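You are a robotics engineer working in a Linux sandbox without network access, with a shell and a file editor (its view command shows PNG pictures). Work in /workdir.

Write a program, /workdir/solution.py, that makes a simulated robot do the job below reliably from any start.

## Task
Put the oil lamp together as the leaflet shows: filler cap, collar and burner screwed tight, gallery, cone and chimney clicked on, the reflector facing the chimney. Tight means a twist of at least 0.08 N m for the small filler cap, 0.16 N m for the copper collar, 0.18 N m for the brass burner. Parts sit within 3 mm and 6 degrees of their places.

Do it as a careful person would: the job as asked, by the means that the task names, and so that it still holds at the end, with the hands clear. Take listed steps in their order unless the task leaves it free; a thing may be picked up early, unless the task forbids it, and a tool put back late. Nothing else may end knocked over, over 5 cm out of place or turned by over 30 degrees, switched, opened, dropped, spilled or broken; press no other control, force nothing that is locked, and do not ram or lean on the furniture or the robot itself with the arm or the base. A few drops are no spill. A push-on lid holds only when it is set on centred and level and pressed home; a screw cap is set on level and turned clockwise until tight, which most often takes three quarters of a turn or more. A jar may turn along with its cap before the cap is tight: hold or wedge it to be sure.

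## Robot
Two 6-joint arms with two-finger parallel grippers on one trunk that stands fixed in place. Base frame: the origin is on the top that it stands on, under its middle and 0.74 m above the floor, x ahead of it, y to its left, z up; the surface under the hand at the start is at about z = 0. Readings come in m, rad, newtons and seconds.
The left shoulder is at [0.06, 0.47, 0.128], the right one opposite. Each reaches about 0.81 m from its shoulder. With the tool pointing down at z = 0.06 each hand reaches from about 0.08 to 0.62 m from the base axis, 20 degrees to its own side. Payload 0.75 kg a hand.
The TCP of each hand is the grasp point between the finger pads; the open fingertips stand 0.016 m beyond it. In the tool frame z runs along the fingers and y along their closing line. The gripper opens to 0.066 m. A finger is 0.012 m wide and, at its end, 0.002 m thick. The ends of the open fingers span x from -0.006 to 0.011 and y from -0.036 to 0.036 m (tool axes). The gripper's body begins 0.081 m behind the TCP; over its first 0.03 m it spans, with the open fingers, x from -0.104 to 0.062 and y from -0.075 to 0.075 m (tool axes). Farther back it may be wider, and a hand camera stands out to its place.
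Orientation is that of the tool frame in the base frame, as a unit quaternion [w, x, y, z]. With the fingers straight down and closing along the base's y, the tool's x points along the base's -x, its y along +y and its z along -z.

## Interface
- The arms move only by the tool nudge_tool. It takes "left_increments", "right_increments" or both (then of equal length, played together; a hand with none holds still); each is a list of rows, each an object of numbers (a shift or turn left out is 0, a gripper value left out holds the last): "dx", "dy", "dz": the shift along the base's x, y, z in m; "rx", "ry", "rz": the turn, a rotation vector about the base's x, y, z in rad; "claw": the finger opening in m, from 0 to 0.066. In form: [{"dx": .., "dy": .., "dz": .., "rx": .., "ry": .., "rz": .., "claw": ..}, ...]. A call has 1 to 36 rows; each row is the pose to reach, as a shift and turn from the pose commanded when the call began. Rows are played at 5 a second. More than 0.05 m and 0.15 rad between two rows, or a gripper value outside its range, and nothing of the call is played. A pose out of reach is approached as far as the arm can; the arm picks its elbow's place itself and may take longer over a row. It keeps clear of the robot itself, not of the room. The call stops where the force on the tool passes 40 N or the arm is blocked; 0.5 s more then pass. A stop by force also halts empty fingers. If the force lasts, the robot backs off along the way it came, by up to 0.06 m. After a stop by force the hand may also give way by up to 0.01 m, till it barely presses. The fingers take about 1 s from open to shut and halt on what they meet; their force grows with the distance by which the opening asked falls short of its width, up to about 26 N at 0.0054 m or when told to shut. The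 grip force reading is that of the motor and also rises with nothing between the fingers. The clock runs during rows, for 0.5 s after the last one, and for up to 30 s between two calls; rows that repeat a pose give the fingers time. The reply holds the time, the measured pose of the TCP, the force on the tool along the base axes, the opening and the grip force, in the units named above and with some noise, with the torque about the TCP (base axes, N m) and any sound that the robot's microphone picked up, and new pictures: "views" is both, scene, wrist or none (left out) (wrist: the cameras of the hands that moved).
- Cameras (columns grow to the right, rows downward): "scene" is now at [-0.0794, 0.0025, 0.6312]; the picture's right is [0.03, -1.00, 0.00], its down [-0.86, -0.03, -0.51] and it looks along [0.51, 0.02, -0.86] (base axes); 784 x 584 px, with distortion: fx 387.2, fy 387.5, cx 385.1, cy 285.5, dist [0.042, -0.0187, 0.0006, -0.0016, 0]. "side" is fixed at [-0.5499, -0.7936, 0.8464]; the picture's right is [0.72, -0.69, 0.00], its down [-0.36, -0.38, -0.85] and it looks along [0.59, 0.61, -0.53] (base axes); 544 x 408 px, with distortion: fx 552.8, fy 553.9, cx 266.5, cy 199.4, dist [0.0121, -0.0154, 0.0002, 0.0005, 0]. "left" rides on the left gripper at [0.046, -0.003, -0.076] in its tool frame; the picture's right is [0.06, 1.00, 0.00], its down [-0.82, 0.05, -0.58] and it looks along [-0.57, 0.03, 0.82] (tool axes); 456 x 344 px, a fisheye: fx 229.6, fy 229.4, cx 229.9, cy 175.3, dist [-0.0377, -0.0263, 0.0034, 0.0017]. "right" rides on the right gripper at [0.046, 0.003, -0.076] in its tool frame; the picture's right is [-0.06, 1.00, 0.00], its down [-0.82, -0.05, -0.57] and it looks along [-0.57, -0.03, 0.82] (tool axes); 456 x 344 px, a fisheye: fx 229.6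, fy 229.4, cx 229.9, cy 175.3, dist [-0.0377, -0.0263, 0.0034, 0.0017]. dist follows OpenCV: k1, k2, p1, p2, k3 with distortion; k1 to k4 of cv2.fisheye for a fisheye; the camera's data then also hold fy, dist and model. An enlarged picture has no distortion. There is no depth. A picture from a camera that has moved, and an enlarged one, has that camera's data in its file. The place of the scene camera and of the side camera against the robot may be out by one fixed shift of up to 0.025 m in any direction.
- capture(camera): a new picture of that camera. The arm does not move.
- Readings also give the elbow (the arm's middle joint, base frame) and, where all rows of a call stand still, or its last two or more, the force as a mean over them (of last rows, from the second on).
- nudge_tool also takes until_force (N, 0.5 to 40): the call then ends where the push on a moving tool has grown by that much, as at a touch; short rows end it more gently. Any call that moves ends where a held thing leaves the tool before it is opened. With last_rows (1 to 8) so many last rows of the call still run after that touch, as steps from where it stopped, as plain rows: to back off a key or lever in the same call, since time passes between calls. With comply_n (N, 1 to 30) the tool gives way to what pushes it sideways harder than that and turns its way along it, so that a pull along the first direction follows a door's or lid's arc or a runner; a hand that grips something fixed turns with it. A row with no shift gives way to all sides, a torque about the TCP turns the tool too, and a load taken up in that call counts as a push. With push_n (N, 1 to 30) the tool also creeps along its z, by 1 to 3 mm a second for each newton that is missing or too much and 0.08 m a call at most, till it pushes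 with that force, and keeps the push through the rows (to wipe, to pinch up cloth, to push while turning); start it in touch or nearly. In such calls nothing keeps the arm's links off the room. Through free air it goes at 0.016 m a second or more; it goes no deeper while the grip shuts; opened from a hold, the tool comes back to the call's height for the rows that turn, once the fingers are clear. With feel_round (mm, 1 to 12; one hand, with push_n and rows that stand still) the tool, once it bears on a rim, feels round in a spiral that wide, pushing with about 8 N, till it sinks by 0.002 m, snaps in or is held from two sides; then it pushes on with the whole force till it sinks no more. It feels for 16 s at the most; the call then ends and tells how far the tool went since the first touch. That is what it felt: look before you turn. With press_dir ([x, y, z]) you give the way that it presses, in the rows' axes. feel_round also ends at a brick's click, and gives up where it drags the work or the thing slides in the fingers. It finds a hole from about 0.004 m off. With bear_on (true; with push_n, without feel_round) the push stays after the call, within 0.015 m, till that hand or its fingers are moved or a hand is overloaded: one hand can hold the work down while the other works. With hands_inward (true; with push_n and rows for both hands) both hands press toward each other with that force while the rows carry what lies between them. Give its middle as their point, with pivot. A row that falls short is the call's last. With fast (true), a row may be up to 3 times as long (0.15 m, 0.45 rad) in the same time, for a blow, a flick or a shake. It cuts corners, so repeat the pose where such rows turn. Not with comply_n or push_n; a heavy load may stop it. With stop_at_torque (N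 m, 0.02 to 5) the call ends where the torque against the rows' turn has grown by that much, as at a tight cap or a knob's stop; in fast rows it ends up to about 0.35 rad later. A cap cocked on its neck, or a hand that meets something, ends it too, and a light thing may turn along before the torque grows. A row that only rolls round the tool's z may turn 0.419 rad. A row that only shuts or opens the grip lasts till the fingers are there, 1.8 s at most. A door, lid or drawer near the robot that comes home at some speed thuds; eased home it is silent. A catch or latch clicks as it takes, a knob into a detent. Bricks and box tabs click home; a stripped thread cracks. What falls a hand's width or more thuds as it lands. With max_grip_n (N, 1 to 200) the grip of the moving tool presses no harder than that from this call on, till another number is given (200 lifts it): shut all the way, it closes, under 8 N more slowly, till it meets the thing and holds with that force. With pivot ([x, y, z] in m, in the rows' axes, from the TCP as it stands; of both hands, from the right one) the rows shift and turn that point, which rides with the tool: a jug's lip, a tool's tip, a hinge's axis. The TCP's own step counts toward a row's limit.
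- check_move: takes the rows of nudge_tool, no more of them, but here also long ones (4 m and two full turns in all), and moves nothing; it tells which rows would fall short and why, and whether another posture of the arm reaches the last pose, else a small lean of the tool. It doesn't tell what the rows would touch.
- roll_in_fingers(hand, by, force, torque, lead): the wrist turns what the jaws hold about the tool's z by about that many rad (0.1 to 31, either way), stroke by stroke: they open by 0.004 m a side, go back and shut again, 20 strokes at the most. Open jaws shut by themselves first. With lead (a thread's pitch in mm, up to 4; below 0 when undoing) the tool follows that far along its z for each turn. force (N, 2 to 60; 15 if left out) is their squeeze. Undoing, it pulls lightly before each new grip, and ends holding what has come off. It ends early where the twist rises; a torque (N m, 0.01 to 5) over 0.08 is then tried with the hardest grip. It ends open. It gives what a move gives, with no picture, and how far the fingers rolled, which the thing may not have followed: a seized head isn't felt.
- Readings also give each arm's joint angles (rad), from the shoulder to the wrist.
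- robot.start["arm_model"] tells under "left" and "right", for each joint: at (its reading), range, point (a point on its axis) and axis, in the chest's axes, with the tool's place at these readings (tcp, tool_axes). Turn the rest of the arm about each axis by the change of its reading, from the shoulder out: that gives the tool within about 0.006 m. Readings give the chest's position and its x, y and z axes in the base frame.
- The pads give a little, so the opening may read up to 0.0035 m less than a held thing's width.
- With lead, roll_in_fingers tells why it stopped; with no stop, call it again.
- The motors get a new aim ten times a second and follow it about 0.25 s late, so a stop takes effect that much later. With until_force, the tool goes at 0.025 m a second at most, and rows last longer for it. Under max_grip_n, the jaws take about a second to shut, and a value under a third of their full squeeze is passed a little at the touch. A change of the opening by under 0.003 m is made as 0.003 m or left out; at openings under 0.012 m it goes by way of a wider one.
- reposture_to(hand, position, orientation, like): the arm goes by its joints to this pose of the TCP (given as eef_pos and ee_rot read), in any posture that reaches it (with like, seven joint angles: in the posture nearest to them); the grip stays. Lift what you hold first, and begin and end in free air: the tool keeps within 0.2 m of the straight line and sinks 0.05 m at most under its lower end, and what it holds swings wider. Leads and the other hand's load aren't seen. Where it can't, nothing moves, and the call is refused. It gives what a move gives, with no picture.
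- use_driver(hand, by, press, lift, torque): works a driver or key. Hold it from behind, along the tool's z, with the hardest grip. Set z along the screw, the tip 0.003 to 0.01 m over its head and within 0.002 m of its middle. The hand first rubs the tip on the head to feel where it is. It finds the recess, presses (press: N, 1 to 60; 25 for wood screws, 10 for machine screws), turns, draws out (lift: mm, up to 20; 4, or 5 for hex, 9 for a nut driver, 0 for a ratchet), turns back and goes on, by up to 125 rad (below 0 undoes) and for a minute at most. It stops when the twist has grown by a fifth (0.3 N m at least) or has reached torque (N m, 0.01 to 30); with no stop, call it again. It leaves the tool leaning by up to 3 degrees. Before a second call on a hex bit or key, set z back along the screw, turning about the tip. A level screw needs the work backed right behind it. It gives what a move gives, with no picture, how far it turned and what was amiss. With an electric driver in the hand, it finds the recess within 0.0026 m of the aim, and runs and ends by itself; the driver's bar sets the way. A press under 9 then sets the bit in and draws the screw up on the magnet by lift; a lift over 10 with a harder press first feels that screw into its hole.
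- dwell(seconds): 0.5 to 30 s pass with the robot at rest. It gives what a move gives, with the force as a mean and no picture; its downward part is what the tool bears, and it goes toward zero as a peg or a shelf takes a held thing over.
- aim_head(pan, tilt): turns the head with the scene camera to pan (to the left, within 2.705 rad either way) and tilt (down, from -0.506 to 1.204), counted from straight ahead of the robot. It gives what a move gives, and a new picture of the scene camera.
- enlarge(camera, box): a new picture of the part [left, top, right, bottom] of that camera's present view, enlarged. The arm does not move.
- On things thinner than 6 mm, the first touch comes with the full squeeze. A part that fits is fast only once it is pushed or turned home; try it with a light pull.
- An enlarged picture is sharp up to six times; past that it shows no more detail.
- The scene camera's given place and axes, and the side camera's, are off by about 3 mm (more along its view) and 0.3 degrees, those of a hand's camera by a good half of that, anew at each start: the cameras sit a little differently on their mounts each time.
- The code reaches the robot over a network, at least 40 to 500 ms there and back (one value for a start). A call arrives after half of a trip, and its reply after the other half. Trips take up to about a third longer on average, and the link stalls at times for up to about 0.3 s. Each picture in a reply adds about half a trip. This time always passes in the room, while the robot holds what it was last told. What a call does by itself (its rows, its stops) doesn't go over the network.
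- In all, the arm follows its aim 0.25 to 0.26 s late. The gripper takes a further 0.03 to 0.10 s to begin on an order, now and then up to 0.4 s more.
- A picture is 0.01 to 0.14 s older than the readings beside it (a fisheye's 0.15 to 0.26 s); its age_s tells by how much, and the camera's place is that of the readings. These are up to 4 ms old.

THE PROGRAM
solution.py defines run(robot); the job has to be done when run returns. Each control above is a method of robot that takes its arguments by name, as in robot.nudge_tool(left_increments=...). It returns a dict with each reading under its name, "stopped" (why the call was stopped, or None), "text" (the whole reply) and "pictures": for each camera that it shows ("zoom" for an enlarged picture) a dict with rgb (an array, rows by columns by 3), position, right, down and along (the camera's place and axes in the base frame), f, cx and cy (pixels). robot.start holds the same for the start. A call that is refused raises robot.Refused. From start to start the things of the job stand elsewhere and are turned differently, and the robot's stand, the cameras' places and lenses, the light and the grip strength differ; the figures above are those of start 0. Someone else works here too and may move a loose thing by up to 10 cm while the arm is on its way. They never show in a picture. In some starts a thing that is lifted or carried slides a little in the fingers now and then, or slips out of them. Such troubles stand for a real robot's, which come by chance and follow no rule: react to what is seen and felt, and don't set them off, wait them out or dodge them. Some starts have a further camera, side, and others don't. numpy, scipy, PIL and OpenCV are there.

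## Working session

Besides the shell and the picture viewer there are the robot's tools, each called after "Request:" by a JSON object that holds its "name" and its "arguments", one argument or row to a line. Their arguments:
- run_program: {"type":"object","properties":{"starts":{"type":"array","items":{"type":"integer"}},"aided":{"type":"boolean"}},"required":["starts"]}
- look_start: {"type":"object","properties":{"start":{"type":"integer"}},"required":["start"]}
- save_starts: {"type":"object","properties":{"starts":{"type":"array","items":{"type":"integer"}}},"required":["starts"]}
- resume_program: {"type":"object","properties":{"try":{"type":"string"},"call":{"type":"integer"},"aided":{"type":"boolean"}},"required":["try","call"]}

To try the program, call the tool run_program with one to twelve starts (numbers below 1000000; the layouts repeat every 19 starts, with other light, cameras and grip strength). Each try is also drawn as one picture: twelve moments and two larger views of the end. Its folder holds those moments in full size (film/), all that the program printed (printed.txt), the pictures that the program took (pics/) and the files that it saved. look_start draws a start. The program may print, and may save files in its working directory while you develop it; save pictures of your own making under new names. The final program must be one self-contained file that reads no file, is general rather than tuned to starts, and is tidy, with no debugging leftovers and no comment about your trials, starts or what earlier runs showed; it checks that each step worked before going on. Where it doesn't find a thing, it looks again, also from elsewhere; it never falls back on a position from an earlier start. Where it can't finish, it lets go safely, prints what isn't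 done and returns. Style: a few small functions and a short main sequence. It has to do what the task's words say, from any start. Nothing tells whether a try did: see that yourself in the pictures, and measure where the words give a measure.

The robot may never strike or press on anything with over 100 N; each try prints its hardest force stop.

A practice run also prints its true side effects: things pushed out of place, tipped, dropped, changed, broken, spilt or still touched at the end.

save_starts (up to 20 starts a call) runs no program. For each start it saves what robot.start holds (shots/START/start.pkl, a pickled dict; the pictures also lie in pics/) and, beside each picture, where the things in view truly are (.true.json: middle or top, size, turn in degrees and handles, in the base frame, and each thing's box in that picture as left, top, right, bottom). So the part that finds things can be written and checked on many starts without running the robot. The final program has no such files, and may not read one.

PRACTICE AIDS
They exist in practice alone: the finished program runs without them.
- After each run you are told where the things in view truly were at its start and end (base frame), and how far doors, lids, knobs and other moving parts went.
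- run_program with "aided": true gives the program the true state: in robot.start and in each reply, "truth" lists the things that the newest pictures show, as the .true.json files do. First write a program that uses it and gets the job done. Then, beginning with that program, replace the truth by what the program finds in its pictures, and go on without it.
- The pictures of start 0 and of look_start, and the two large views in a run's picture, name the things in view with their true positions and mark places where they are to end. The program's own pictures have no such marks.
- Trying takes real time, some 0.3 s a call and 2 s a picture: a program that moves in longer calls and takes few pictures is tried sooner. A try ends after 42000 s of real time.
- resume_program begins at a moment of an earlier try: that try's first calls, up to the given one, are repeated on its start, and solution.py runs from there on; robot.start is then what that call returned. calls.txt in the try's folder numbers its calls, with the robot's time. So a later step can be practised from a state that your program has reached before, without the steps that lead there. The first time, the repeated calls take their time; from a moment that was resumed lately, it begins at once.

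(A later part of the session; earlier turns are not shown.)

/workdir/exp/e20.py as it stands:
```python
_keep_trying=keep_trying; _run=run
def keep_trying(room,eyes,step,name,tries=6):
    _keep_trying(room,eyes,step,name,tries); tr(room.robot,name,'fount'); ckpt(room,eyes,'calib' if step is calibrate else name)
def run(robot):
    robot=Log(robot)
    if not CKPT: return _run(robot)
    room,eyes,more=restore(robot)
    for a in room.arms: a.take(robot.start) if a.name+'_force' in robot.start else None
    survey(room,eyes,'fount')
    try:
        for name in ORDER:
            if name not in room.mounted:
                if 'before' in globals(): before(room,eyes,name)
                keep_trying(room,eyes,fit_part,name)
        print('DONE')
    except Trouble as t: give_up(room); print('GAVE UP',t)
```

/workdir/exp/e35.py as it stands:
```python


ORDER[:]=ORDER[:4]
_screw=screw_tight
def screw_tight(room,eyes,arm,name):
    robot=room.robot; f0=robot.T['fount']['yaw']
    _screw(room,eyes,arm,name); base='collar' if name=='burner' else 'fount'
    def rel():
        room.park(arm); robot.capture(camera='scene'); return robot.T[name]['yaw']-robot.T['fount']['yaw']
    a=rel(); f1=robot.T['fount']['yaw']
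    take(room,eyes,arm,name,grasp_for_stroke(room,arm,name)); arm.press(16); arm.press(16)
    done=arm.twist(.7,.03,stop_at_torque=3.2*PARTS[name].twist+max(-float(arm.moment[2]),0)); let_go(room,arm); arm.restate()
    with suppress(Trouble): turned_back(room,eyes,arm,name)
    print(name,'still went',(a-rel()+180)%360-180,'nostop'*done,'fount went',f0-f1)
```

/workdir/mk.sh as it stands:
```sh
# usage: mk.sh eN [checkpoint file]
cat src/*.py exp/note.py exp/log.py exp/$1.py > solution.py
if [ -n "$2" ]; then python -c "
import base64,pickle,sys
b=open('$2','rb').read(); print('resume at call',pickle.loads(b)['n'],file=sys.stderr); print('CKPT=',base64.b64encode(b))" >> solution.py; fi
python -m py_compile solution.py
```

```bash
cd /workdir && cat src/90_main.py; wc -l src/*.py
```

```text
# ---------------------------------------------------------------- the steps

def look_around(room, eyes, name):
    """Search for a thing with the hands' cameras. Returns whether it was found."""
    for (x, y), arm in product(((0.36, 0.1), (0.1, 0.16), (0.34, 0.42)), room.arms):
        with suppress(Trouble):
            for q in varied_views(room, arm, np.array([x, y * arm.side, 0]), 2):
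                arm.travel(room.route(arm, q))
                if not eyes.search([name], arm):
                    room.park_both()
                    return True
        room.park_both()
    return False


def look_closer(room, eyes, name):
    """Make sure, from several sides, which way round a small part has fallen."""
    model, others = MODELS[name], room.things(name, "leaflet")
    middle = apply(room.places[name], model.ball[0])
    arm, sightings, frames = room.nearer(middle), [], []
    for q in varied_views(room, arm, middle, 4):
        arm.travel(room.route(arm, q))
        if seen := eyes.examine(arm, name, standing(*middle[:2])):
            sightings.append(seen[1])
            centred = pose(-apply(seen[0].frame, model.ball[0]) * [1, 1, 0]) @ seen[0].frame
            frames += [standing(*middle[:2], yaw) @ centred for yaw in (0, np.pi)]
    room.park(arm)
    if frames:
        room.places[name] = max(frames, key=lambda frame: sum(
            best_fit(model, picture, [frame], 0.018, SEEN_FROM_HAND, others).support for picture in sightings))


def find_on_lamp(room, eyes, name):
    """Look for the part at its place. One that sits askew does not count as set on, and so is picked up again."""
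    frame = eyes.confirm(None, name, room.places["fount"] @ PARTS[name].at(PARTS[name].seat))
    if frame is not None:
        room.places[name], room.set_on = frame, name if lean(frame) < 5 * DEG else None
    return frame is not None


def survey(room, eyes, part):
    """With the hands out of the way, find everything that is neither held nor fast. The fount and this part have to show."""
    room.park_both()
    room.places.pop(room.set_on, None)
    missing = eyes.search([name for name in LOOKS if name not in (room.set_on, *room.mounted) and not room.holder_of(name)])
    note("missing", missing)
    if "fount" in missing and not look_around(room, eyes, "fount"):
        raise Trouble("the fount is not to be seen")
    if room.set_on == part and not find_on_lamp(room, eyes, part):
        room.set_on = None
        missing.append(part)
    if part in missing and part != "fount":
        room.upset.add(part)
        if eyes.search([part]) and not find_on_lamp(room, eyes, part) and not look_around(room, eyes, part):
            raise Trouble(f"the {part} is not to be seen")


def lift_out(room, eyes, arm, name, grasp):
    room.came_from = room.places[name]
    take(room, eyes, arm, name, grasp)
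    height = lift_for(room, name)
    room.in_holder.discard(name)
    arm.lift(height)


def pick_up(room, eyes, name):
    """Lift the part, if need be after laying it elsewhere. Returns the arm that holds it."""
    for _ in range(2):
        if name not in room.places:
            survey(room, eyes, name)
        if name not in SLANTED and lean(room.places[name]) > 0.6:
            with suppress(Trouble):
                look_closer(room, eyes, name)
        if planned := plan(room, name):
            arm, grasp = planned
            note("PICK", name, arm.name, slant_of(grasp) / DEG)
            lift_out(room, eyes, arm, name, grasp)
            return arm
        arm, grasp, frame = way_to_move(room, name)
        note("MOVE", name, frame[:3, 3])
        lift_out(room, eyes, arm, name, grasp)
        put_down(room, arm, frame)
        survey(room, eyes, name)
    raise Trouble(f"no hand can take the {name}")


def put_on(room, eyes, arm):
    """Set the held part on the lamp, with the other hand watching. Where it sticks, try it turned a little."""
    name = arm.load[0]
    check_hold(room, eyes, arm)
    if not way_to_put(room, arm, name, inv(arm.load[1])):
        arm = hand_over(room, eyes, arm)
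    part, watcher = PARTS[name], room.other(arm)
    watcher.grip(OPEN)
    arm.clicked = watcher.clicked = False
    for first_spin in (0, 8, 15, 4, 12):
        if way := way_to_put(room, arm, name, inv(arm.load[1]), first_spin):
            room.move(arm, room.places["fount"] @ part.at(part.top + HOVER / MM) @ turn(z=way[1]) @ inv(arm.load[1]))
            post_lookouts(room, eyes, arm, own_view=first_spin in (0, 15) and name not in ("chimney", "reflector"))
            watch(room, eyes, arm)
            if insert(room, eyes, arm):
                room.set_on = name
                return let_go(room, arm)
            raise_off_lamp(room, arm)
            room.park(watcher)
    raise Trouble(f"the {name} does not go in")


def fasten(room, eyes, name):
    part = PARTS[name]
    arm = room.nearer(room.places[name][:3, 3])
    room.park(room.other(arm))
    if part.twist:
        screw_tight(room, eyes, arm, name)
    elif part.push and not room.clicked:
        push_home(room, eyes, arm, name)


def fit_part(room, eyes, name):
    """One try at a step of the leaflet, from wherever the last try left off."""
    if room.set_on != name:
        put_on(room, eyes, room.holder_of(name) or pick_up(room, eyes, name))
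        tr(room.robot, name, "fount")
    fasten(room, eyes, name)
    survey(room, eyes, name)
    if room.set_on != name:
        raise Trouble(f"the {name} is not on the lamp")
    frame = inv(room.places["fount"]) @ room.places[name]
    room.mounted[name] = PARTS[name].at(PARTS[name].seat) @ turn(z=heading(frame))
    room.lamp, room.set_on = room.lamp.joined(MODELS[name], room.mounted[name]), None
    del room.places[name]


def get_clear(room, arm):
    arm.restate()
    if arm.load and arm.load[0] in (room.set_on, "fount"):
        let_go(room, arm)
    elif arm.load:
        raise_off_lamp(room, arm)
    elif (back := inverse(arm.side, arm.tool @ BACK_OFF, 0.02)) is not None:
        here, there = room.clearance(arm, [arm.q, back])
        if here < 0.03 and there >= min(here, 0.01):
            arm.grip(max(arm.opening + 0.016, 0.03))
            arm.back_off()


def withdraw(room):
    """After trouble, take the hands off what they were working at."""
    for arm in room.arms:
        with suppress(Trouble, room.robot.Refused):
            get_clear(room, arm)


def keep_trying(room, eyes, step, name, tries=6):
    for attempt in range(tries):
        try:
            if attempt:
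                room.upset.add(name)
                withdraw(room)
                survey(room, eyes, name)
            return step(room, eyes, name)
        except (Trouble, room.robot.Refused) as trouble:
            print(f"{name}: {trouble}")
            note("TROUBLE", name, trouble)
    raise Trouble(f"the step with the {name} failed {tries} times")


def set_out(room, eyes, name):
    place_fount(room, eyes)
    survey(room, eyes, name)


def give_up(room):
    """Set down what a hand still holds, and take the hands away."""
    withdraw(room)
    for arm in sorted(room.arms, key=lambda arm: arm.load is not None):
        with suppress(Trouble, room.robot.Refused):
            if arm.load:
                put_back(room, arm)
            room.park(arm)


def run(robot):
    room = Room(robot)
    eyes = Eyes(room)
    try:
        keep_trying(room, eyes, calibrate, "fount")
        keep_trying(room, eyes, set_out, "fount")
        for name in ORDER:
            keep_trying(room, eyes, fit_part, name)
        print("The lamp is put together.")
    except Trouble as trouble:
        give_up(room)
        print(f"Stopped: {trouble}. Not done: {', '.join(name for name in ORDER if name not in room.mounted)}.")
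  135 src/10_geom.py
  159 src/20_arm.py
  142 src/30_shapes.py
   72 src/35_models.py
  161 src/40_vision.py
  145 src/50_room.py
  205 src/60_survey.py
  105 src/65_calib.py
  260 src/70_plan.py
  328 src/80_work.py
  196 src/90_main.py
 1908 total
```

```bash
cd /workdir && cat exp/e20.py exp/e35.py > exp/e36.py && sh mk.sh e36 && cat exp/log.py exp/note.py | head -90
```

```text
import pickle, base64, time
np.set_printoptions(precision=2,suppress=True,linewidth=200)
CKPT=None
class Log:
    def __init__(s,robot):
        s.r=robot; s.start=robot.start; s.Refused=robot.Refused; s.n=0; s.T={}; _robot[0]=s
        s.f=open('log_00.pkl','wb'); s.k=0; s.save('start',{},robot.start)
    def save(s,name,kw,rep):
        d=dict(rep); s.last=rep
        if 'truth' in rep:
            s.T.update({t['name'].split()[-1]:t for t in rep['truth'] if not(t['name']=='leaflet' and abs(t['centre'][1])>.5)})
        d['pictures']={c:{k:(v if k!='rgb' else cv2.imencode('.png',v)[1]) for k,v in p.items()} for c,p in rep.get('pictures',{}).items()}
        if s.f.tell()>3e7: s.k+=1; s.f=open(f'log_{s.k:02d}.pkl','wb')
        pickle.dump((s.n,name,kw,d),s.f); s.f.flush()
        if name=='nudge_tool':
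            ex={k:v for k,v in rep.items() if not k.startswith(('left_','right_','chest','head')) and k not in('text','truth','pictures','time_s') and v is not None and 'joints allow' not in k and k!='stops so far'}
            if ex: note('!!',str({k:v for k,v in ex.items() if not k.startswith('stopped in')})[:120])
    def __getattr__(s,name):
        fn=getattr(s.r,name)
        def call(**kw):
            s.n+=1
            rep=fn(**kw); s.save(name,kw,rep); return rep
        return call
def show(A,t=''):
    r=A.reply; n=A.name
    note(t,'p',A.tool[:3,3]*1000,'F',A.force,'M',A.moment,'op',A.opening,'q6 %.3f'%A.read[5])
def tr(robot,*names):
    if not robot.T: return
    for n in names: t=robot.T[n]; note('   T',n,t['centre'],t['yaw'],t['tilt'],{k:v for k,v in t.items() if k not in('name','centre','yaw','tilt','size','foot_top_z')} or '')
def small(d): return dict(d,rgb=d['rgb'].shape)
def big(d): return dict(d,rgb=np.zeros(d['rgb'],np.uint8))
def ckpt(room,eyes,tag,**more):
    st=dict(n=_robot[0].n,more=more,room={k:v for k,v in vars(room).items() if k not in("robot","arms","lamp","lookouts")},eyes=dict(head=small(eyes.head),head_frame=eyes.head_frame),
      arms=[{k:(small(v) if k=='lens' else v) for k,v in vars(a).items() if k not in('robot','reply')} for a in room.arms])
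    pickle.dump(st,open(f'ck_{tag}.pkl','wb')); note('CKPT',tag)
def restore(robot):
    st=pickle.loads(base64.b64decode(CKPT)); robot.n=st['n']
    room=Room.__new__(Room); room.set_on=None; room.upset=set(); room.lookouts=[]; vars(room).update(st['room']); room.robot=robot; room.arms=[]
    for d in st['arms']:
        a=Arm.__new__(Arm); vars(a).update(d); a.robot=robot; a.lens=big(d['lens']); a.reply={}; a.clicked=getattr(a,'clicked',False); a.trail=getattr(a,'trail',[]); room.arms.append(a)
    room.lamp=MODELS['fount']
    for n,f in room.mounted.items(): f[2,3]=PARTS[n].seat*MM; room.lamp=room.lamp.joined(MODELS[n],f)
    eyes=Eyes.__new__(Eyes); eyes.calibrated=True; eyes.room=room; eyes.robot=robot; eyes.head=big(st['eyes']['head']); eyes.head_frame=st['eyes']['head_frame']
    return room,eyes,st['more']


_notes=open('notes.txt','w'); _robot=[None]; _kept=[0]
def note(*a): print(f'#{_robot[0].n}' if _robot[0] else '',*[round(float(x),4) if isinstance(x,(float,np.floating)) else x for x in a],file=_notes,flush=True)
def keep(tag,pictures,items,others):
    ims=[]
    for p in pictures:
        im=np.ascontiguousarray(p.data['rgb']).copy(); im[p.free==0]=im[p.free==0]*.75+np.array([50,0,0]); k=520/im.shape[0]
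        im=cv2.resize(im,None,fx=k,fy=k,interpolation=cv2.INTER_CUBIC)
        for j,((m,f),col) in enumerate(zip(items,[(0,255,0),(0,255,255),(255,255,0)])):
            for x,y in (p.project(apply(f,p.lines(m,f,list(others)+items[:j]+items[j+1:])[0]))+.5)*k-.5: cv2.circle(im,(int(round(x*8)),int(round(y*8))),6,col,-1,cv2.LINE_AA,3)
        ims.append(im[:520])
    cv2.imwrite(f'k{_robot[0].n:03d}_{tag}.jpg',np.hstack(ims)[...,::-1])
```

Request:
{"name": "run_program", "arguments": {
  "starts": [223],
  "aided": true
}}

```text
start 223: the program ran to its end; ended at 1180 s after 588 calls; force stops 0; side effects: none; picture: runs/068_start223/film.png
truly, at the start (base frame, m): lamp fount middle [0.341, 0.011, 0.033], turned 149.0 degrees; lamp wick middle [0.4, 0.285, 0.056], turned -85.0 degrees; tin reflector middle [0.399, 0.211, 0.097], turned -85.0 degrees; small filler cap middle [0.192, 0.297, 0.01], turned -101.0 degrees; copper collar middle [0.284, 0.232, 0.013], turned -150.0 degrees; brass burner middle [0.404, -0.285, 0.017], turned 169.0 degrees; pronged gallery middle [0.189, -0.065, 0.007], turned -76.0 degrees; flame cone middle [0.439, -0.21, 0.016], turned -143.0 degrees; glass chimney middle [0.254, -0.311, 0.034], turned 93.0 degrees; wick holder middle [0.404, 0.239, 0.023], turned -85.0 degrees; leaflet middle [0.617, -0.011, 0.133], turned -90.0 degrees
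truly, at the end (base frame, m): lamp fount middle [0.304, -0.002, 0.033], turned -52.0 degrees; lamp wick middle [0.301, -0.005, 0.064], turned -36.0 degrees; tin reflector middle [0.398, 0.212, 0.097], turned -85.0 degrees; small filler cap middle [0.259, 0.026, 0.062], turned -134.0 degrees; copper collar middle [0.301, -0.005, 0.068], turned -177.0 degrees; brass burner middle [0.295, -0.005, 0.086], turned 179.0 degrees; pronged gallery middle [0.189, -0.065, 0.007], turned -76.0 degrees; flame cone middle [0.439, -0.21, 0.016], turned -143.0 degrees; glass chimney middle [0.254, -0.311, 0.034], turned 93.0 degrees; wick holder middle [0.403, 0.24, 0.023], turned -85.0 degrees
cap still went 0.0  fount went 3.0
collar still went 0.0  fount went 3.0
burner still went 11.0  fount went 6.0
The lamp is put together.
```

Request:
{"name": "run_program", "arguments": {
  "starts": [224,225,226,227,228,229,230,231,232,233],
  "aided": true
}}

```text
start 224: the program ran to its end; ended at 1135 s after 574 calls; force stops 0; side effects: none; picture: runs/069_start224/film.png
truly, at the start (base frame, m): lamp fount middle [0.326, 0.13, 0.033], turned 69.0 degrees; lamp wick middle [0.291, 0.367, 0.056], turned -65.0 degrees; tin reflector middle [0.316, 0.297, 0.097], turned -65.0 degrees; small filler cap middle [0.367, -0.023, 0.01], turned -141.0 degrees; copper collar middle [0.006, 0.235, 0.013], turned 110.0 degrees; brass burner middle [0.28, -0.042, 0.017], turned 76.0 degrees; pronged gallery middle [0.143, -0.205, 0.007], turned -143.0 degrees; flame cone middle [0.293, -0.218, 0.016], turned -70.0 degrees; glass chimney middle [0.394, -0.181, 0.031], turned 35.0 degrees; wick holder middle [0.31, 0.325, 0.023], turned -65.0 degrees; leaflet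 middle [0.573, 0.029, 0.133], turned -98.0 degrees
truly, at the end (base frame, m): lamp fount middle [0.17, 0.048, 0.033], turned -56.0 degrees; lamp wick middle [0.166, 0.046, 0.064], turned -15.0 degrees; tin reflector middle [0.316, 0.297, 0.097], turned -65.0 degrees; small filler cap middle [0.126, 0.079, 0.062], turned -136.0 degrees; copper collar middle [0.166, 0.046, 0.068], turned 134.0 degrees; brass burner middle [0.171, 0.049, 0.086], turned 40.0 degrees; pronged gallery middle [0.143, -0.205, 0.007], turned -143.0 degrees; flame cone middle [0.293, -0.218, 0.016], turned -70.0 degrees; glass chimney middle [0.394, -0.181, 0.031], turned 35.0 degrees; wick holder middle [0.31, 0.325, 0.023], turned -65.0 degrees; leaflet middle [0.48, -0.731, 0.133], turned 0.0 degrees
cap still went 0.0  fount went 2.0
collar still went 0.0  fount went 8.0
burner still went 4.0  fount went 6.0
The lamp is put together.

start 225: the program ran to its end; ended at 1218 s after 598 calls; force stops 0; side effects: none; picture: runs/069_start225/film.png
truly, at the start (base frame, m): lamp fount middle [0.195, -0.048, 0.033], turned -44.0 degrees; lamp wick middle [0.292, 0.394, 0.056], turned -123.0 degrees; tin reflector middle [0.246, 0.335, 0.097], turned -123.0 degrees; small filler cap middle [0.005, 0.293, 0.01], turned -122.0 degrees; copper collar middle [0.242, 0.198, 0.013], turned 140.0 degrees; brass burner middle [0.366, 0.067, 0.017], turned 141.0 degrees; pronged gallery middle [0.385, -0.219, 0.007], turned 115.0 degrees; flame cone middle [0.05, 0.168, 0.016], turned 131.0 degrees; glass chimney middle [0.132, -0.272, 0.034], turned -157.0 degrees; leaflet middle [0.537, 0.055, 0.133], turned -88.0 degrees; wick holder middle [0.267, 0.355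, 0.023], turned -123.0 degrees
truly, at the end (base frame, m): lamp fount middle [0.197, -0.028, 0.033], turned -46.0 degrees; lamp wick middle [0.194, -0.032, 0.064], turned -26.0 degrees; tin reflector middle [0.246, 0.336, 0.097], turned -123.0 degrees; small filler cap middle [0.149, -0.005, 0.062], turned -107.0 degrees; copper collar middle [0.194, -0.032, 0.068], turned 114.0 degrees; brass burner middle [0.193, -0.026, 0.085], turned 102.0 degrees; pronged gallery middle [0.385, -0.219, 0.007], turned 115.0 degrees; flame cone middle [0.05, 0.168, 0.016], turned 131.0 degrees; glass chimney middle [0.132, -0.272, 0.034], turned -157.0 degrees; wick holder middle [0.267, 0.355, 0.023], turned -123.0 degrees; leaflet middle [0.43, -0.731, 0.133], turned 0.0 degrees
cap still went 0.0  fount went 0.0
collar still went 0.0  fount went 2.0
burner still went 12.0 nostop fount went 2.0
The lamp is put together.

start 226: the program ran to its end; ended at 1339 s after 636 calls; force stops 0; side effects: none; picture: runs/069_start226/film.png
truly, at the start (base frame, m): lamp fount middle [0.28, 0.024, 0.033], turned -75.0 degrees; lamp wick middle [0.307, 0.312, 0.056], turned -77.0 degrees; tin reflector middle [0.317, 0.238, 0.097], turned -77.0 degrees; small filler cap middle [0.515, 0.232, 0.01], turned 41.0 degrees; copper collar middle [0.172, 0.224, 0.013], turned 97.0 degrees; brass burner middle [0.344, -0.126, 0.017], turned 121.0 degrees; pronged gallery middle [0.103, -0.145, 0.007], turned 96.0 degrees; flame cone middle [0.42, -0.084, 0.016], turned 36.0 degrees; glass chimney middle [0.33, -0.263, 0.031], turned -142.0 degrees; wick holder middle [0.318, 0.266, 0.023], turned -77.0 degrees; leaflet middle [0.585, -0.051, 0.133], turned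 -97.0 degrees
truly, at the end (base frame, m): lamp fount middle [0.256, 0.025, 0.033], turned -59.0 degrees; lamp wick middle [0.252, 0.023, 0.063], turned -76.0 degrees; tin reflector middle [0.317, 0.238, 0.097], turned -77.0 degrees; small filler cap middle [0.214, 0.058, 0.062], turned -139.0 degrees; copper collar middle [0.252, 0.023, 0.068], turned 95.0 degrees; brass burner middle [0.251, 0.029, 0.085], turned 100.0 degrees; pronged gallery middle [0.103, -0.145, 0.007], turned 96.0 degrees; flame cone middle [0.42, -0.084, 0.016], turned 36.0 degrees; glass chimney middle [0.33, -0.263, 0.031], turned -142.0 degrees; wick holder middle [0.318, 0.266, 0.023], turned -77.0 degrees
cap still went 0.0  fount went 1.0
collar still went 0.0  fount went 1.0
burner: the left arm does not reach a pose
burner still went 10.0  fount went 3.0
The lamp is put together.

start 227: the program ran to its end; ended at 1287 s after 594 calls; force stops 0; side effects: none; picture: runs/069_start227/film.png
truly, at the start (base frame, m): lamp fount middle [0.339, -0.063, 0.033], turned 90.0 degrees; lamp wick middle [0.361, 0.167, 0.056], turned -97.0 degrees; tin reflector middle [0.344, 0.094, 0.097], turned -97.0 degrees; small filler cap middle [0.219, -0.069, 0.01], turned 153.0 degrees; copper collar middle [0.113, 0.034, 0.013], turned -30.0 degrees; brass burner middle [0.257, -0.331, 0.017], turned -85.0 degrees; pronged gallery middle [0.246, -0.212, 0.007], turned 113.0 degrees; flame cone middle [0.39, -0.341, 0.016], turned 91.0 degrees; glass chimney middle [0.056, -0.249, 0.034], turned -159.0 degrees; leaflet middle [0.586, -0.046, 0.133], turned -93.0 degrees; wick holder middle [0.355, 0.121, 0.023], turned -97.0 degrees
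truly, at the end (base frame, m): lamp fount middle [0.207, 0.034, 0.033], turned -49.0 degrees; lamp wick middle [0.204, 0.031, 0.063], turned -9.0 degrees; tin reflector middle [0.344, 0.095, 0.097], turned -97.0 degrees; small filler cap middle [0.16, 0.059, 0.062], turned 141.0 degrees; copper collar middle [0.204, 0.031, 0.068], turned 24.0 degrees; brass burner middle [0.204, 0.025, 0.085], turned -87.0 degrees; pronged gallery middle [0.246, -0.212, 0.007], turned 113.0 degrees; flame cone middle [0.39, -0.341, 0.016], turned 91.0 degrees; glass chimney middle [0.056, -0.249, 0.034], turned -159.0 degrees
cap: the cap is not where it was
cap still went 0.0  fount went 1.0
collar still went 0.0  fount went 4.0
burner still went 8.0  fount went 3.0
The lamp is put together.

start 228: the program ran to its end; ended at 1463 s after 598 calls; force stops 0; side effects: none; picture: runs/069_start228/film.png
truly, at the start (base frame, m): lamp fount middle [0.255, -0.079, 0.033], turned -109.0 degrees; lamp wick middle [0.178, 0.341, 0.056], turned -66.0 degrees; tin reflector middle [0.202, 0.271, 0.097], turned -66.0 degrees; small filler cap middle [0.172, 0.076, 0.01], turned -16.0 degrees; copper collar middle [0.238, 0.122, 0.013], turned -175.0 degrees; brass burner middle [0.142, 0.148, 0.017], turned 111.0 degrees; pronged gallery middle [0.073, -0.173, 0.007], turned -81.0 degrees; flame cone middle [0.352, 0.13, 0.016], turned 43.0 degrees; glass chimney middle [0.31, -0.274, 0.031], turned 11.0 degrees; leaflet middle [0.519, -0.015, 0.133], turned -85.0 degrees; wick holder middle [0.197, 0.299, 0.023], turned -66.0 degrees
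truly, at the end (base frame, m): lamp fount middle [0.248, -0.007, 0.033], turned -31.0 degrees; lamp wick middle [0.245, -0.011, 0.064], turned -13.0 degrees; tin reflector middle [0.202, 0.271, 0.097], turned -66.0 degrees; small filler cap middle [0.196, 0.003, 0.062], turned -47.0 degrees; copper collar middle [0.246, -0.011, 0.068], turned 172.0 degrees; brass burner middle [0.242, -0.006, 0.086], turned 129.0 degrees; pronged gallery middle [0.073, -0.173, 0.007], turned -81.0 degrees; flame cone middle [0.352, 0.13, 0.016], turned 43.0 degrees; glass chimney middle [0.31, -0.274, 0.031], turned 11.0 degrees; wick holder middle [0.197, 0.299, 0.023], turned -66.0 degrees; leaflet middle [0.43, -0.781, 0.133], turned 0.0 degrees
fount: the right hand was stopped: stopped in row 5 (right hand): the held thing left the tool; the commanded pose is now the measured one
cap still went 0.0  fount went 1.0
collar still went 0.0  fount went 1.0
burner still went 0.0  fount went 0.0
The lamp is put together.

start 229: the program ran to its end; ended at 1107 s after 563 calls; force stops 0; side effects: none; picture: runs/069_start229/film.png
truly, at the start (base frame, m): lamp fount middle [0.161, 0.088, 0.033], turned -124.0 degrees; lamp wick middle [0.299, 0.33, 0.056], turned -80.0 degrees; tin reflector middle [0.305, 0.256, 0.097], turned -80.0 degrees; small filler cap middle [0.184, 0.238, 0.01], turned 98.0 degrees; copper collar middle [0.231, 0.407, 0.013], turned 95.0 degrees; brass burner middle [0.301, 0.112, 0.017], turned -95.0 degrees; pronged gallery middle [0.312, 0.014, 0.007], turned -3.0 degrees; flame cone middle [0.121, -0.197, 0.016], turned -158.0 degrees; glass chimney middle [0.259, -0.123, 0.034], turned -170.0 degrees; wick holder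 middle [0.307, 0.285, 0.023], turned -80.0 degrees; leaflet middle [0.492, 0.126, 0.133], turned -94.0 degrees; leaflet middle [0.43, -0.731, 0.133], turned 0.0 degrees
truly, at the end (base frame, m): lamp fount middle [0.176, 0.048, 0.033], turned -53.0 degrees; lamp wick middle [0.172, 0.046, 0.063], turned -14.0 degrees; tin reflector middle [0.305, 0.256, 0.097], turned -80.0 degrees; small filler cap middle [0.131, 0.077, 0.062], turned 65.0 degrees; copper collar middle [0.172, 0.046, 0.068], turned 9.0 degrees; brass burner middle [0.174, 0.04, 0.085], turned -73.0 degrees; pronged gallery middle [0.312, 0.014, 0.007], turned -3.0 degrees; flame cone middle [0.121, -0.197, 0.016], turned -158.0 degrees; glass chimney middle [0.259, -0.123, 0.034], turned -170.0 degrees; leaflet middle [0.43, -0.731, 0.133], turned 0.0 degrees; wick holder middle [0.307, 0.285, 0.023], turned -80.0 degrees
cap still went 0.0  fount went 3.0
collar still went 0.0  fount went 9.0
burner still went 10.0  fount went 4.0
The lamp is put together.

start 230: the program ran to its end; ended at 1383 s after 691 calls; force stops 0; side effects: none; picture: runs/069_start230/film.png
truly, at the start (base frame, m): lamp fount middle [0.216, 0.084, 0.033], turned -7.0 degrees; lamp wick middle [0.301, 0.363, 0.056], turned -82.0 degrees; tin reflector middle [0.304, 0.289, 0.097], turned -82.0 degrees; small filler cap middle [0.347, -0.028, 0.01], turned -5.0 degrees; copper collar middle [0.121, 0.225, 0.013], turned 107.0 degrees; brass burner middle [0.242, -0.245, 0.017], turned -119.0 degrees; pronged gallery middle [0.183, -0.128, 0.007], turned 7.0 degrees; flame cone middle [0.303, -0.134, 0.016], turned 168.0 degrees; glass chimney middle [0.413, -0.336, 0.031], turned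 -56.0 degrees; wick holder middle [0.307, 0.317, 0.023], turned -82.0 degrees; leaflet middle [0.535, 0.038, 0.133], turned -78.0 degrees
truly, at the end (base frame, m): lamp fount middle [0.187, 0.046, 0.033], turned -50.0 degrees; lamp wick middle [0.183, 0.043, 0.064], turned -90.0 degrees; tin reflector middle [0.303, 0.289, 0.097], turned -82.0 degrees; small filler cap middle [0.141, 0.072, 0.062], turned 4.0 degrees; copper collar middle [0.183, 0.043, 0.068], turned 97.0 degrees; brass burner middle [0.183, 0.037, 0.086], turned -93.0 degrees; pronged gallery middle [0.183, -0.128, 0.007], turned 7.0 degrees; flame cone middle [0.303, -0.134, 0.016], turned 168.0 degrees; glass chimney middle [0.413, -0.336, 0.031], turned -56.0 degrees; wick holder middle [0.307, 0.317, 0.023], turned -82.0 degrees; leaflet middle [0.48, -0.781, 0.133], turned 0.0 degrees
fount: the left hand was stopped: stopped in row 5 (left hand): the held thing left the tool; the commanded pose is now the measured one
cap still went 0.0  fount went 3.0
collar still went -1.0 nostop fount went 1.0
burner still went 3.0  fount went 7.0
The lamp is put together.

start 231: the program ran to its end; ended at 1222 s after 545 calls; force stops 0; side effects: none; picture: runs/069_start231/film.png
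truly, at the start (base frame, m): lamp fount middle [0.236, -0.032, 0.033], turned -129.0 degrees; lamp wick middle [0.3, 0.214, 0.056], turned -90.0 degrees; tin reflector middle [0.293, 0.14, 0.097], turned -90.0 degrees; small filler cap middle [0.185, 0.182, 0.01], turned 163.0 degrees; copper collar middle [0.204, 0.243, 0.013], turned -18.0 degrees; brass burner middle [-0.001, -0.124, 0.017], turned 149.0 degrees; pronged gallery middle [0.27, -0.252, 0.007], turned -78.0 degrees; flame cone middle [0.083, -0.249, 0.016], turned 136.0 degrees; glass chimney middle [0.38, -0.249, 0.031], turned -34.0 degrees; wick holder middle [0.3, 0.167, 0.023], turned -90.0 degrees; leaflet middle [0.568, -0.128, 0.133], turned -100.0 degrees
truly, at the end (base frame, m): lamp fount middle [0.2, -0.032, 0.033], turned -54.0 degrees; lamp wick middle [0.196, -0.034, 0.064], turned -75.0 degrees; tin reflector middle [0.293, 0.14, 0.097], turned -90.0 degrees; small filler cap middle [0.156, -0.002, 0.062], turned 170.0 degrees; copper collar middle [0.196, -0.034, 0.068], turned 67.0 degrees; brass burner middle [0.197, -0.04, 0.086], turned -82.0 degrees; pronged gallery middle [0.27, -0.252, 0.007], turned -78.0 degrees; flame cone middle [0.083, -0.249, 0.016], turned 136.0 degrees; glass chimney middle [0.38, -0.249, 0.031], turned -34.0 degrees; wick holder middle [0.3, 0.168, 0.023], turned -90.0 degrees
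cap still went 0.0  fount went 0.0
collar still went -1.0  fount went 9.0
burner still went 8.0  fount went 1.0
The lamp is put together.

start 232: the program ran to its end; ended at 1372 s after 631 calls; force stops 0; side effects: none; picture: runs/069_start232/film.png
truly, at the start (base frame, m): lamp fount middle [0.321, 0.023, 0.033], turned -66.0 degrees; lamp wick middle [0.267, 0.298, 0.056], turned -121.0 degrees; tin reflector middle [0.222, 0.238, 0.097], turned -121.0 degrees; small filler cap middle [0.13, 0.195, 0.01], turned 35.0 degrees; copper collar middle [0.369, 0.164, 0.013], turned 131.0 degrees; brass burner middle [0.101, -0.249, 0.017], turned 29.0 degrees; pronged gallery middle [0.212, -0.356, 0.007], turned -21.0 degrees; flame cone middle [0.176, -0.055, 0.016], turned 71.0 degrees; glass chimney middle [0.334, -0.226, 0.034], turned 167.0 degrees; wick holder middle [0.242, 0.258, 0.023], turned -121.0 degrees; leaflet middle [0.589, -0.006, 0.133], turned -86.0 degrees
truly, at the end (base frame, m): lamp fount middle [0.279, 0.008, 0.033], turned -46.0 degrees; lamp wick middle [0.276, 0.005, 0.064], turned -49.0 degrees; tin reflector middle [0.222, 0.239, 0.097], turned -121.0 degrees; small filler cap middle [0.231, 0.031, 0.062], turned 88.0 degrees; copper collar middle [0.276, 0.005, 0.068], turned 105.0 degrees; brass burner middle [0.282, 0.006, 0.086], turned 9.0 degrees; pronged gallery middle [0.212, -0.356, 0.007], turned -21.0 degrees; flame cone middle [0.176, -0.055, 0.016], turned 71.0 degrees; glass chimney middle [0.334, -0.226, 0.034], turned 167.0 degrees; wick holder middle [0.243, 0.258, 0.023], turned -121.0 degrees; leaflet middle [0.48, -0.831, 0.133], turned 0.0 degrees
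cap still went 0.0  fount went 2.0
collar still went 0.0  fount went 5.0
burner still went 3.0  fount went 2.0
The lamp is put together.

start 233: the program ran to its end; ended at 1160 s after 605 calls; force stops 0; side effects: none; picture: runs/069_start233/film.png
truly, at the start (base frame, m): lamp fount middle [0.234, 0.051, 0.033], turned -109.0 degrees; lamp wick middle [0.201, 0.326, 0.056], turned -52.0 degrees; tin reflector middle [0.241, 0.264, 0.097], turned -52.0 degrees; small filler cap middle [0.075, 0.264, 0.01], turned 104.0 degrees; copper collar middle [0.388, 0.277, 0.013], turned 73.0 degrees; brass burner middle [0.156, -0.124, 0.017], turned -111.0 degrees; pronged gallery middle [0.427, -0.299, 0.007], turned 64.0 degrees; flame cone middle [0.382, 0.074, 0.016], turned 132.0 degrees; glass chimney middle [0.259, -0.222, 0.031], turned -162.0 degrees; wick holder middle [0.23, 0.289, 0.023], turned -52.0 degrees; leaflet middle [0.551, 0.107, 0.133], turned -91.0 degrees
truly, at the end (base frame, m): lamp fount middle [0.223, 0.031, 0.033], turned -42.0 degrees; lamp wick middle [0.22, 0.028, 0.063], turned -81.0 degrees; tin reflector middle [0.242, 0.263, 0.097], turned -52.0 degrees; small filler cap middle [0.173, 0.051, 0.062], turned 102.0 degrees; copper collar middle [0.22, 0.028, 0.068], turned 48.0 degrees; brass burner middle [0.215, 0.024, 0.085], turned -138.0 degrees; pronged gallery middle [0.427, -0.299, 0.007], turned 64.0 degrees; flame cone middle [0.382, 0.074, 0.016], turned 132.0 degrees; glass chimney middle [0.259, -0.222, 0.031], turned -162.0 degrees; wick holder middle [0.23, 0.289, 0.023], turned -52.0 degrees; leaflet middle [0.48, -0.781, 0.133], turned 0.0 degrees
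cap still went 0.0  fount went 2.0
collar still went 0.0  fount went 1.0
burner still went 4.0  fount went 3.0
The lamp is put together.
```

```bash
cd /workdir && cat t36.py && python t36.py 069 | head -80; sed -n 95,159p src/20_arm.py
```

```text
import re,glob,sys,numpy as np
vec=lambda l,k:[float(x) for x in re.search(k+r' \[(.*?)\]',l)[1].split()]
R={}
for d in sorted(glob.glob(f'runs/{sys.argv[1]}_*')):
    cur=[]
    for l in open(d+'/notes.txt'):
        if ' pressed ' in l: cur.append(dict(z0=vec(l,' p')[2],m0=vec(l,'M')[2],row=99))
        elif cur and 'torque grew' in l and 'z1' not in cur[-1]: cur[-1]['row']=int(re.search(r'row (\d+)',l)[1])
        elif cur and ' twisted ' in l and 'z1' not in cur[-1]: cur[-1].update(z1=vec(l,' p')[2],f=vec(l,'F')[2])
        elif 'CKPT' in l and cur: R.setdefault(l.split()[-1],[]).append((d.split('start')[1],cur)); cur=[]
for p,v in R.items():
    print(p,'slow twists',np.bincount([len(c) for _,c in v]),'no stop',sum(x['row']==99 for _,c in v for x in c))
    print('  ',' '.join('%s:%.1f/%.0fN/r%d'%(s,c[-1]['z1'],c[-1]['f'],c[-1]['row']) for s,c in sorted(v,key=lambda e:e[1][-1]['z1'])[:14]))
cap slow twists [ 0 10] no stop 0
   227:71.9/3N/r12 228:71.9/0N/r16 226:72.2/4N/r15 229:72.4/0N/r9 230:72.5/3N/r9 232:73.3/2N/r15 224:73.5/4N/r11 225:74.0/1N/r13 233:74.3/1N/r12 231:75.1/-0N/r14
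collar slow twists [0 8 0 0 2] no stop 6
   224:71.2/-2N/r15 230:71.6/4N/r24 232:72.1/-4N/r22 226:72.9/0N/r20 228:73.1/1N/r23 225:73.4/4N/r17 229:73.8/-1N/r15 231:74.4/-2N/r19 233:75.3/-3N/r18 227:75.5/2N/r15
burner slow twists [0 7 0 1 2] no stop 3
   227:87.2/1N/r12 232:89.0/-2N/r4 225:90.2/5N/r6 226:90.3/5N/r11 224:90.7/-0N/r4 228:90.9/4N/r4 230:90.9/3N/r5 229:91.0/1N/r7 233:91.7/-0N/r5 231:92.4/1N/r7
            raise Trouble(f"the {self.name} arm does not reach a pose")
        return q

    def settle(self, tool, point=(0, 0, 0), onward=-UP, within=0.7 * MM):
        """Go exactly to a pose. Each joint comes in the way that it will go onward, so its friction stays the same."""
        q = self.joints_for(tool)
        rates = np.linalg.solve(jacobian(self.side, q), np.r_[onward, 0, 0, 0])
        self.way = np.where(rates < -0.15, -1, 1)
        run_up = self.way * np.maximum(0.016 * np.abs(rates), RUN_UP)
        for gain in (0.8, 0.6, 0.5, 0.4):
            end = self.aim_for(q) + self.way * DEAD_BAND
            closing_in = [end - k * run_up for k in (1, 0.8, 0.6, 0.45, 0.3, 0.15, 0, 0)]
            self.play(self.ramp(self.command, closing_in[0], 0.008) + closing_in)
            self.bias += gain * (q - self.q)
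            miss = apply(tool, point) - apply(self.tool, point)
            note("   settle", miss * 1000)
            if size(miss - 0.7 * (miss @ onward) * onward) < within:
                return

    def advance(self, tool, onward=-UP, step=0.003):
        """Go along a straight line to a pose. What stops the hand meets a push of about a newton a millimetre."""
        length = change(tool, self.tool)[:3] @ onward
        path = [self.joints_for(pose(-left * onward) @ tool) for left in np.linspace(length, 0, int(abs(length) / step) + 2)]
        rates = (path[-1] - path[0]) / (abs(length) + 1e-6)
        self.way = np.where(np.abs(rates) > 0.15, np.sign(rates), self.way)
        commands = [self.aim_for(q) + self.way * DEAD_BAND for q in path[1:]]
        self.play(self.ramp(self.command, commands[0], 1.5 * step) + commands[1:] + commands[-1:])

    def press(self, newtons):
        """Bear straight down on what the hand holds or touches, and ease every other push off it."""
        excess = np.r_[self.force - newtons * UP, self.moment]
        end = self.command + GIVE * (jacobian(self.side, self.q).T @ excess)
        self.play(self.ramp(self.command, end, 0.004) + [end] * 3)

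    def wrist_room(self, way):
        """How far the wrist can still roll, clockwise (1) or back (-1)."""
        return JOINT_HIGH[5] - 0.12 + way * self.side * self.read[5]

    def twist(self, angle, step, **options):
        """Roll the wrist, clockwise as the hand looks. Returns whether it got there."""
        count, steps = int(abs(angle) / step) + 1, np.eye(6)[5] * -self.side * angle
        return self.play([self.command + steps * k / count for k in range(1, count + 1)], may_stop=True, **options)

    def lift(self, height):
        self.advance(shift(z=height) @ self.tool, UP, 0.005)

    def back_off(self):
        self.advance(self.tool @ BACK_OFF, -self.tool[:3, 2], 0.007)

    def glide(self, tool, step=0.02):
        """Go to a pose in a straight line."""
        start, way = self.tool, change(tool, self.tool)
        count = int(max(size(way[:3]) / 0.02, size(way[3:]) / 0.14)) + 1
        self.travel([self.joints_for(changed(start, way * k / count)) for k in range(1, count + 1)], step)

    def travel(self, waypoints, step=0.04, **options):
        """Go through free air by way of these joint angles."""
        path, start, self.trail = [], self.command, [self.q, *waypoints[:-1]]
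        for q in waypoints:
            end = self.aim_for(q)
            path, start = path + self.ramp(start, end, step), end
        self.play(path + [start], **options)

    def grip(self, width):
        self.play([self.command] * 2, claw=min(width, OPEN))
```

```bash
cd /workdir && for s in 225 229 228 226; do echo == $s; awk '/CKPT wick/{f=1} f' runs/069_start$s/notes.txt | grep -E 'pressed|twisted|!!|T burner|T fount|SEAT' | cut -c1-170 | tail -22; done
```

```text
== 225
#502 twisted p [196.97 -28.88  93.61] F [ 1.  -0.6  0.6] M [-0.07  0.5   0.03] op 0.0429 q6 2.930
#506    T burner [0.189, -0.031, 0.089] -141.0 0 
#506    T fount [0.197, -0.024, 0.033] -43.0 0 
#518 twisted p [196.36 -30.62  90.03] F [-0.1 -1.1  1. ] M [0.02 0.03 0.03] op 0.0386 q6 2.934
#522    T burner [0.191, -0.034, 0.088] -117.0 0 
#522    T fount [0.197, -0.026, 0.033] -43.0 0 
#534 twisted p [197.34 -32.73  88.65] F [1.2 0.2 6. ] M [-0.01  0.26  0.03] op 0.0386 q6 2.922
#538    T burner [0.196, -0.036, 0.086] -73.0 0 
#538    T fount [0.197, -0.027, 0.033] -45.0 0 
#549 !! {'stopped': 'stopped in row 23 (right hand): the torque grew by the amount asked; the commanded pose is now the measured
#549 twisted p [197.33 -32.23  90.07] F [-0.5 -1.8  1.7] M [ 0.19 -0.01 -0.19] op 0.0429 q6 -0.035
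#553    T burner [0.191, -0.025, 0.086] 121.0 0 
#553    T fount [0.197, -0.027, 0.033] -45.0 0 
#563 pressed p [197.53 -32.1   90.18] F [ 0.79  0.48 13.58] M [-0.29  0.1   0.01] op 0.0429 q6 -1.627
#564 !! {'stopped': 'stopped in row 6 (right hand): the torque grew by the amount asked; the commanded pose is now the measured 
#564 twisted p [197.63 -32.09  90.17] F [-0.4 -2.   4.6] M [ 0.15  0.08 -0.02] op 0.0429 q6 -1.532
#568    T burner [0.192, -0.025, 0.086] 115.0 0 
#568    T fount [0.197, -0.027, 0.033] -45.0 0 
#570 SEAT burner 0.0982
#598    T burner [0.193, -0.026, 0.085] 102.0 0 
#598    T fount [0.197, -0.028, 0.033] -46.0 0 
#598 CKPT burner
== 229
#472    T burner [0.181, 0.04, 0.089] -22.0 0 
#472    T fount [0.179, 0.045, 0.033] -47.0 0 
#483 twisted p [166.4   43.92  90.19] F [-1.1  1.1  0.1] M [-0.04 -0.28  0.04] op 0.0416 q6 -2.918
#487    T burner [0.175, 0.049, 0.087] 68.0 0 
#487    T fount [0.176, 0.047, 0.033] -50.0 0 
#499 twisted p [165.82  45.21  88.88] F [0.3 2.  0.5] M [-0.26  0.3   0.01] op 0.0385 q6 -2.927
#503    T burner [0.173, 0.05, 0.086] 90.0 0 
#503    T fount [0.176, 0.047, 0.033] -50.0 0 
#514 !! {'stopped': 'stopped in row 19 (left hand): the torque grew by the amount asked; the commanded pose is now the measured 
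#514 twisted p [165.46  46.53  91.21] F [0.4 1.9 2.8] M [-0.17 -0.02 -0.09] op 0.0429 q6 0.487
#518    T burner [0.176, 0.039, 0.085] -52.0 0 
#518    T fount [0.176, 0.047, 0.033] -50.0 0 
#528 pressed p [165.31  45.13  90.97] F [ 0.26 -0.64 12.62] M [ 0.16  0.   -0.01] op 0.0429 q6 2.854
#529 !! {'stopped': 'stopped in row 7 (left hand): the torque grew by the amount asked; the commanded pose is now the measured o
#529 twisted p [165.21  45.14  90.96] F [0.4 1.3 1.2] M [-0.12 -0.06 -0.05] op 0.0429 q6 2.704
#533    T burner [0.176, 0.039, 0.085] -60.0 0 
#533    T fount [0.176, 0.047, 0.033] -50.0 0 
#535 SEAT burner -0.2503
#548 !! {'stopped': 'stopped in row 15 (left hand): the torque grew by the amount asked; the commanded pose is now the measured 
#563    T burner [0.174, 0.04, 0.085] -73.0 0 
#563    T fount [0.176, 0.048, 0.033] -53.0 0 
#563 CKPT burner
== 228
#507    T burner [0.242, -0.012, 0.089] -147.0 0 
#507    T fount [0.249, -0.005, 0.033] -30.0 0 
#519 twisted p [254.34 -13.03  89.07] F [-1.2 -2.6  2.1] M [0.27 0.   0.05] op 0.0384 q6 2.923
#523    T burner [0.243, -0.015, 0.087] -124.0 0 
#523    T fount [0.249, -0.007, 0.033] -31.0 0 
#535 twisted p [255.01 -11.42  92.3 ] F [-0.4  0.2  4.3] M [-0.08  0.16  0.01] op 0.0426 q6 2.923
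#539    T burner [0.245, -0.016, 0.086] -101.0 0 
#539    T fount [0.249, -0.006, 0.033] -31.0 0 
#550 !! {'stopped': 'stopped in row 18 (right hand): the torque grew by the amount asked; the commanded pose is now the measured
#550 twisted p [254.67 -12.91  87.77] F [-1.1 -2.8 -3. ] M [ 0.11  0.02 -0.2 ] op 0.0387 q6 -0.730
#554    T burner [0.242, -0.006, 0.086] 131.0 0 
#554    T fount [0.248, -0.007, 0.033] -30.0 0 
#563 pressed p [254.68 -12.61  90.97] F [ 0.04  0.51 12.44] M [-0.05  0.06  0.02] op 0.0429 q6 -1.915
#564 !! {'stopped': 'stopped in row 4 (right hand): the torque grew by the amount asked; the commanded pose is now the measured 
#564 twisted p [254.58 -12.61  90.87] F [-0.1 -0.6  4. ] M [ 0.14 -0.06 -0.16] op 0.0426 q6 -1.876
#568    T burner [0.242, -0.006, 0.086] 130.0 0 
#568    T fount [0.248, -0.007, 0.033] -30.0 0 
#570 SEAT burner 0.3341
#583 !! {'stopped': 'stopped in row 18 (right hand): the torque grew by the amount asked; the commanded pose is now the measured
#598    T burner [0.242, -0.006, 0.086] 129.0 0 
#598    T fount [0.248, -0.007, 0.033] -31.0 0 
#598 CKPT burner
== 226
#537    T burner [0.25, 0.026, 0.089] 147.0 0 
#537    T fount [0.259, 0.025, 0.033] -57.0 0 
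#551 twisted p [253.73  20.68  93.48] F [ 0.6 -0.1  2.9] M [ 0.22 -0.24  0.02] op 0.0429 q6 -2.930
#555    T burner [0.248, 0.022, 0.087] 170.0 0 
#555    T fount [0.258, 0.024, 0.033] -58.0 0 
#568 twisted p [252.16  21.75  90.57] F [ 1.2 -2.8  8.1] M [ 0.12 -0.07  0.02] op 0.0429 q6 -2.925
#572    T burner [0.252, 0.016, 0.086] -101.0 0 
#572    T fount [0.257, 0.024, 0.033] -59.0 0 
#583 !! {'stopped': 'stopped in row 19 (left hand): the torque grew by the amount asked; the commanded pose is now the measured 
#583 twisted p [250.63  22.99  90.92] F [-0.9  3.4 -0.1] M [-0.09  0.   -0.03] op 0.0402 q6 0.424
#587    T burner [0.25, 0.028, 0.085] 117.0 0 
#587    T fount [0.257, 0.025, 0.033] -59.0 0 
#597 pressed p [251.65  23.31  91.67] F [ 0.46 -0.86  8.53] M [ 0.01  0.13 -0.06] op 0.0408 q6 2.971
#598 !! {'stopped': 'stopped in row 11 (left hand): the torque grew by the amount asked; the commanded pose is now the measured 
#598 twisted p [252.14  23.62  90.29] F [-0.1 -0.2  4.6] M [-0.09 -0.01 -0.03] op 0.0397 q6 2.714
#602    T burner [0.251, 0.028, 0.085] 110.0 0 
#602    T fount [0.257, 0.025, 0.033] -59.0 0 
#604 SEAT burner -0.0307
#621 !! {'stopped': 'stopped in row 16 (left hand): the torque grew by the amount asked; the commanded pose is now the measured 
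#636    T burner [0.251, 0.029, 0.085] 100.0 0 
#636    T fount [0.256, 0.025, 0.033] -59.0 0 
#636 CKPT burner
```

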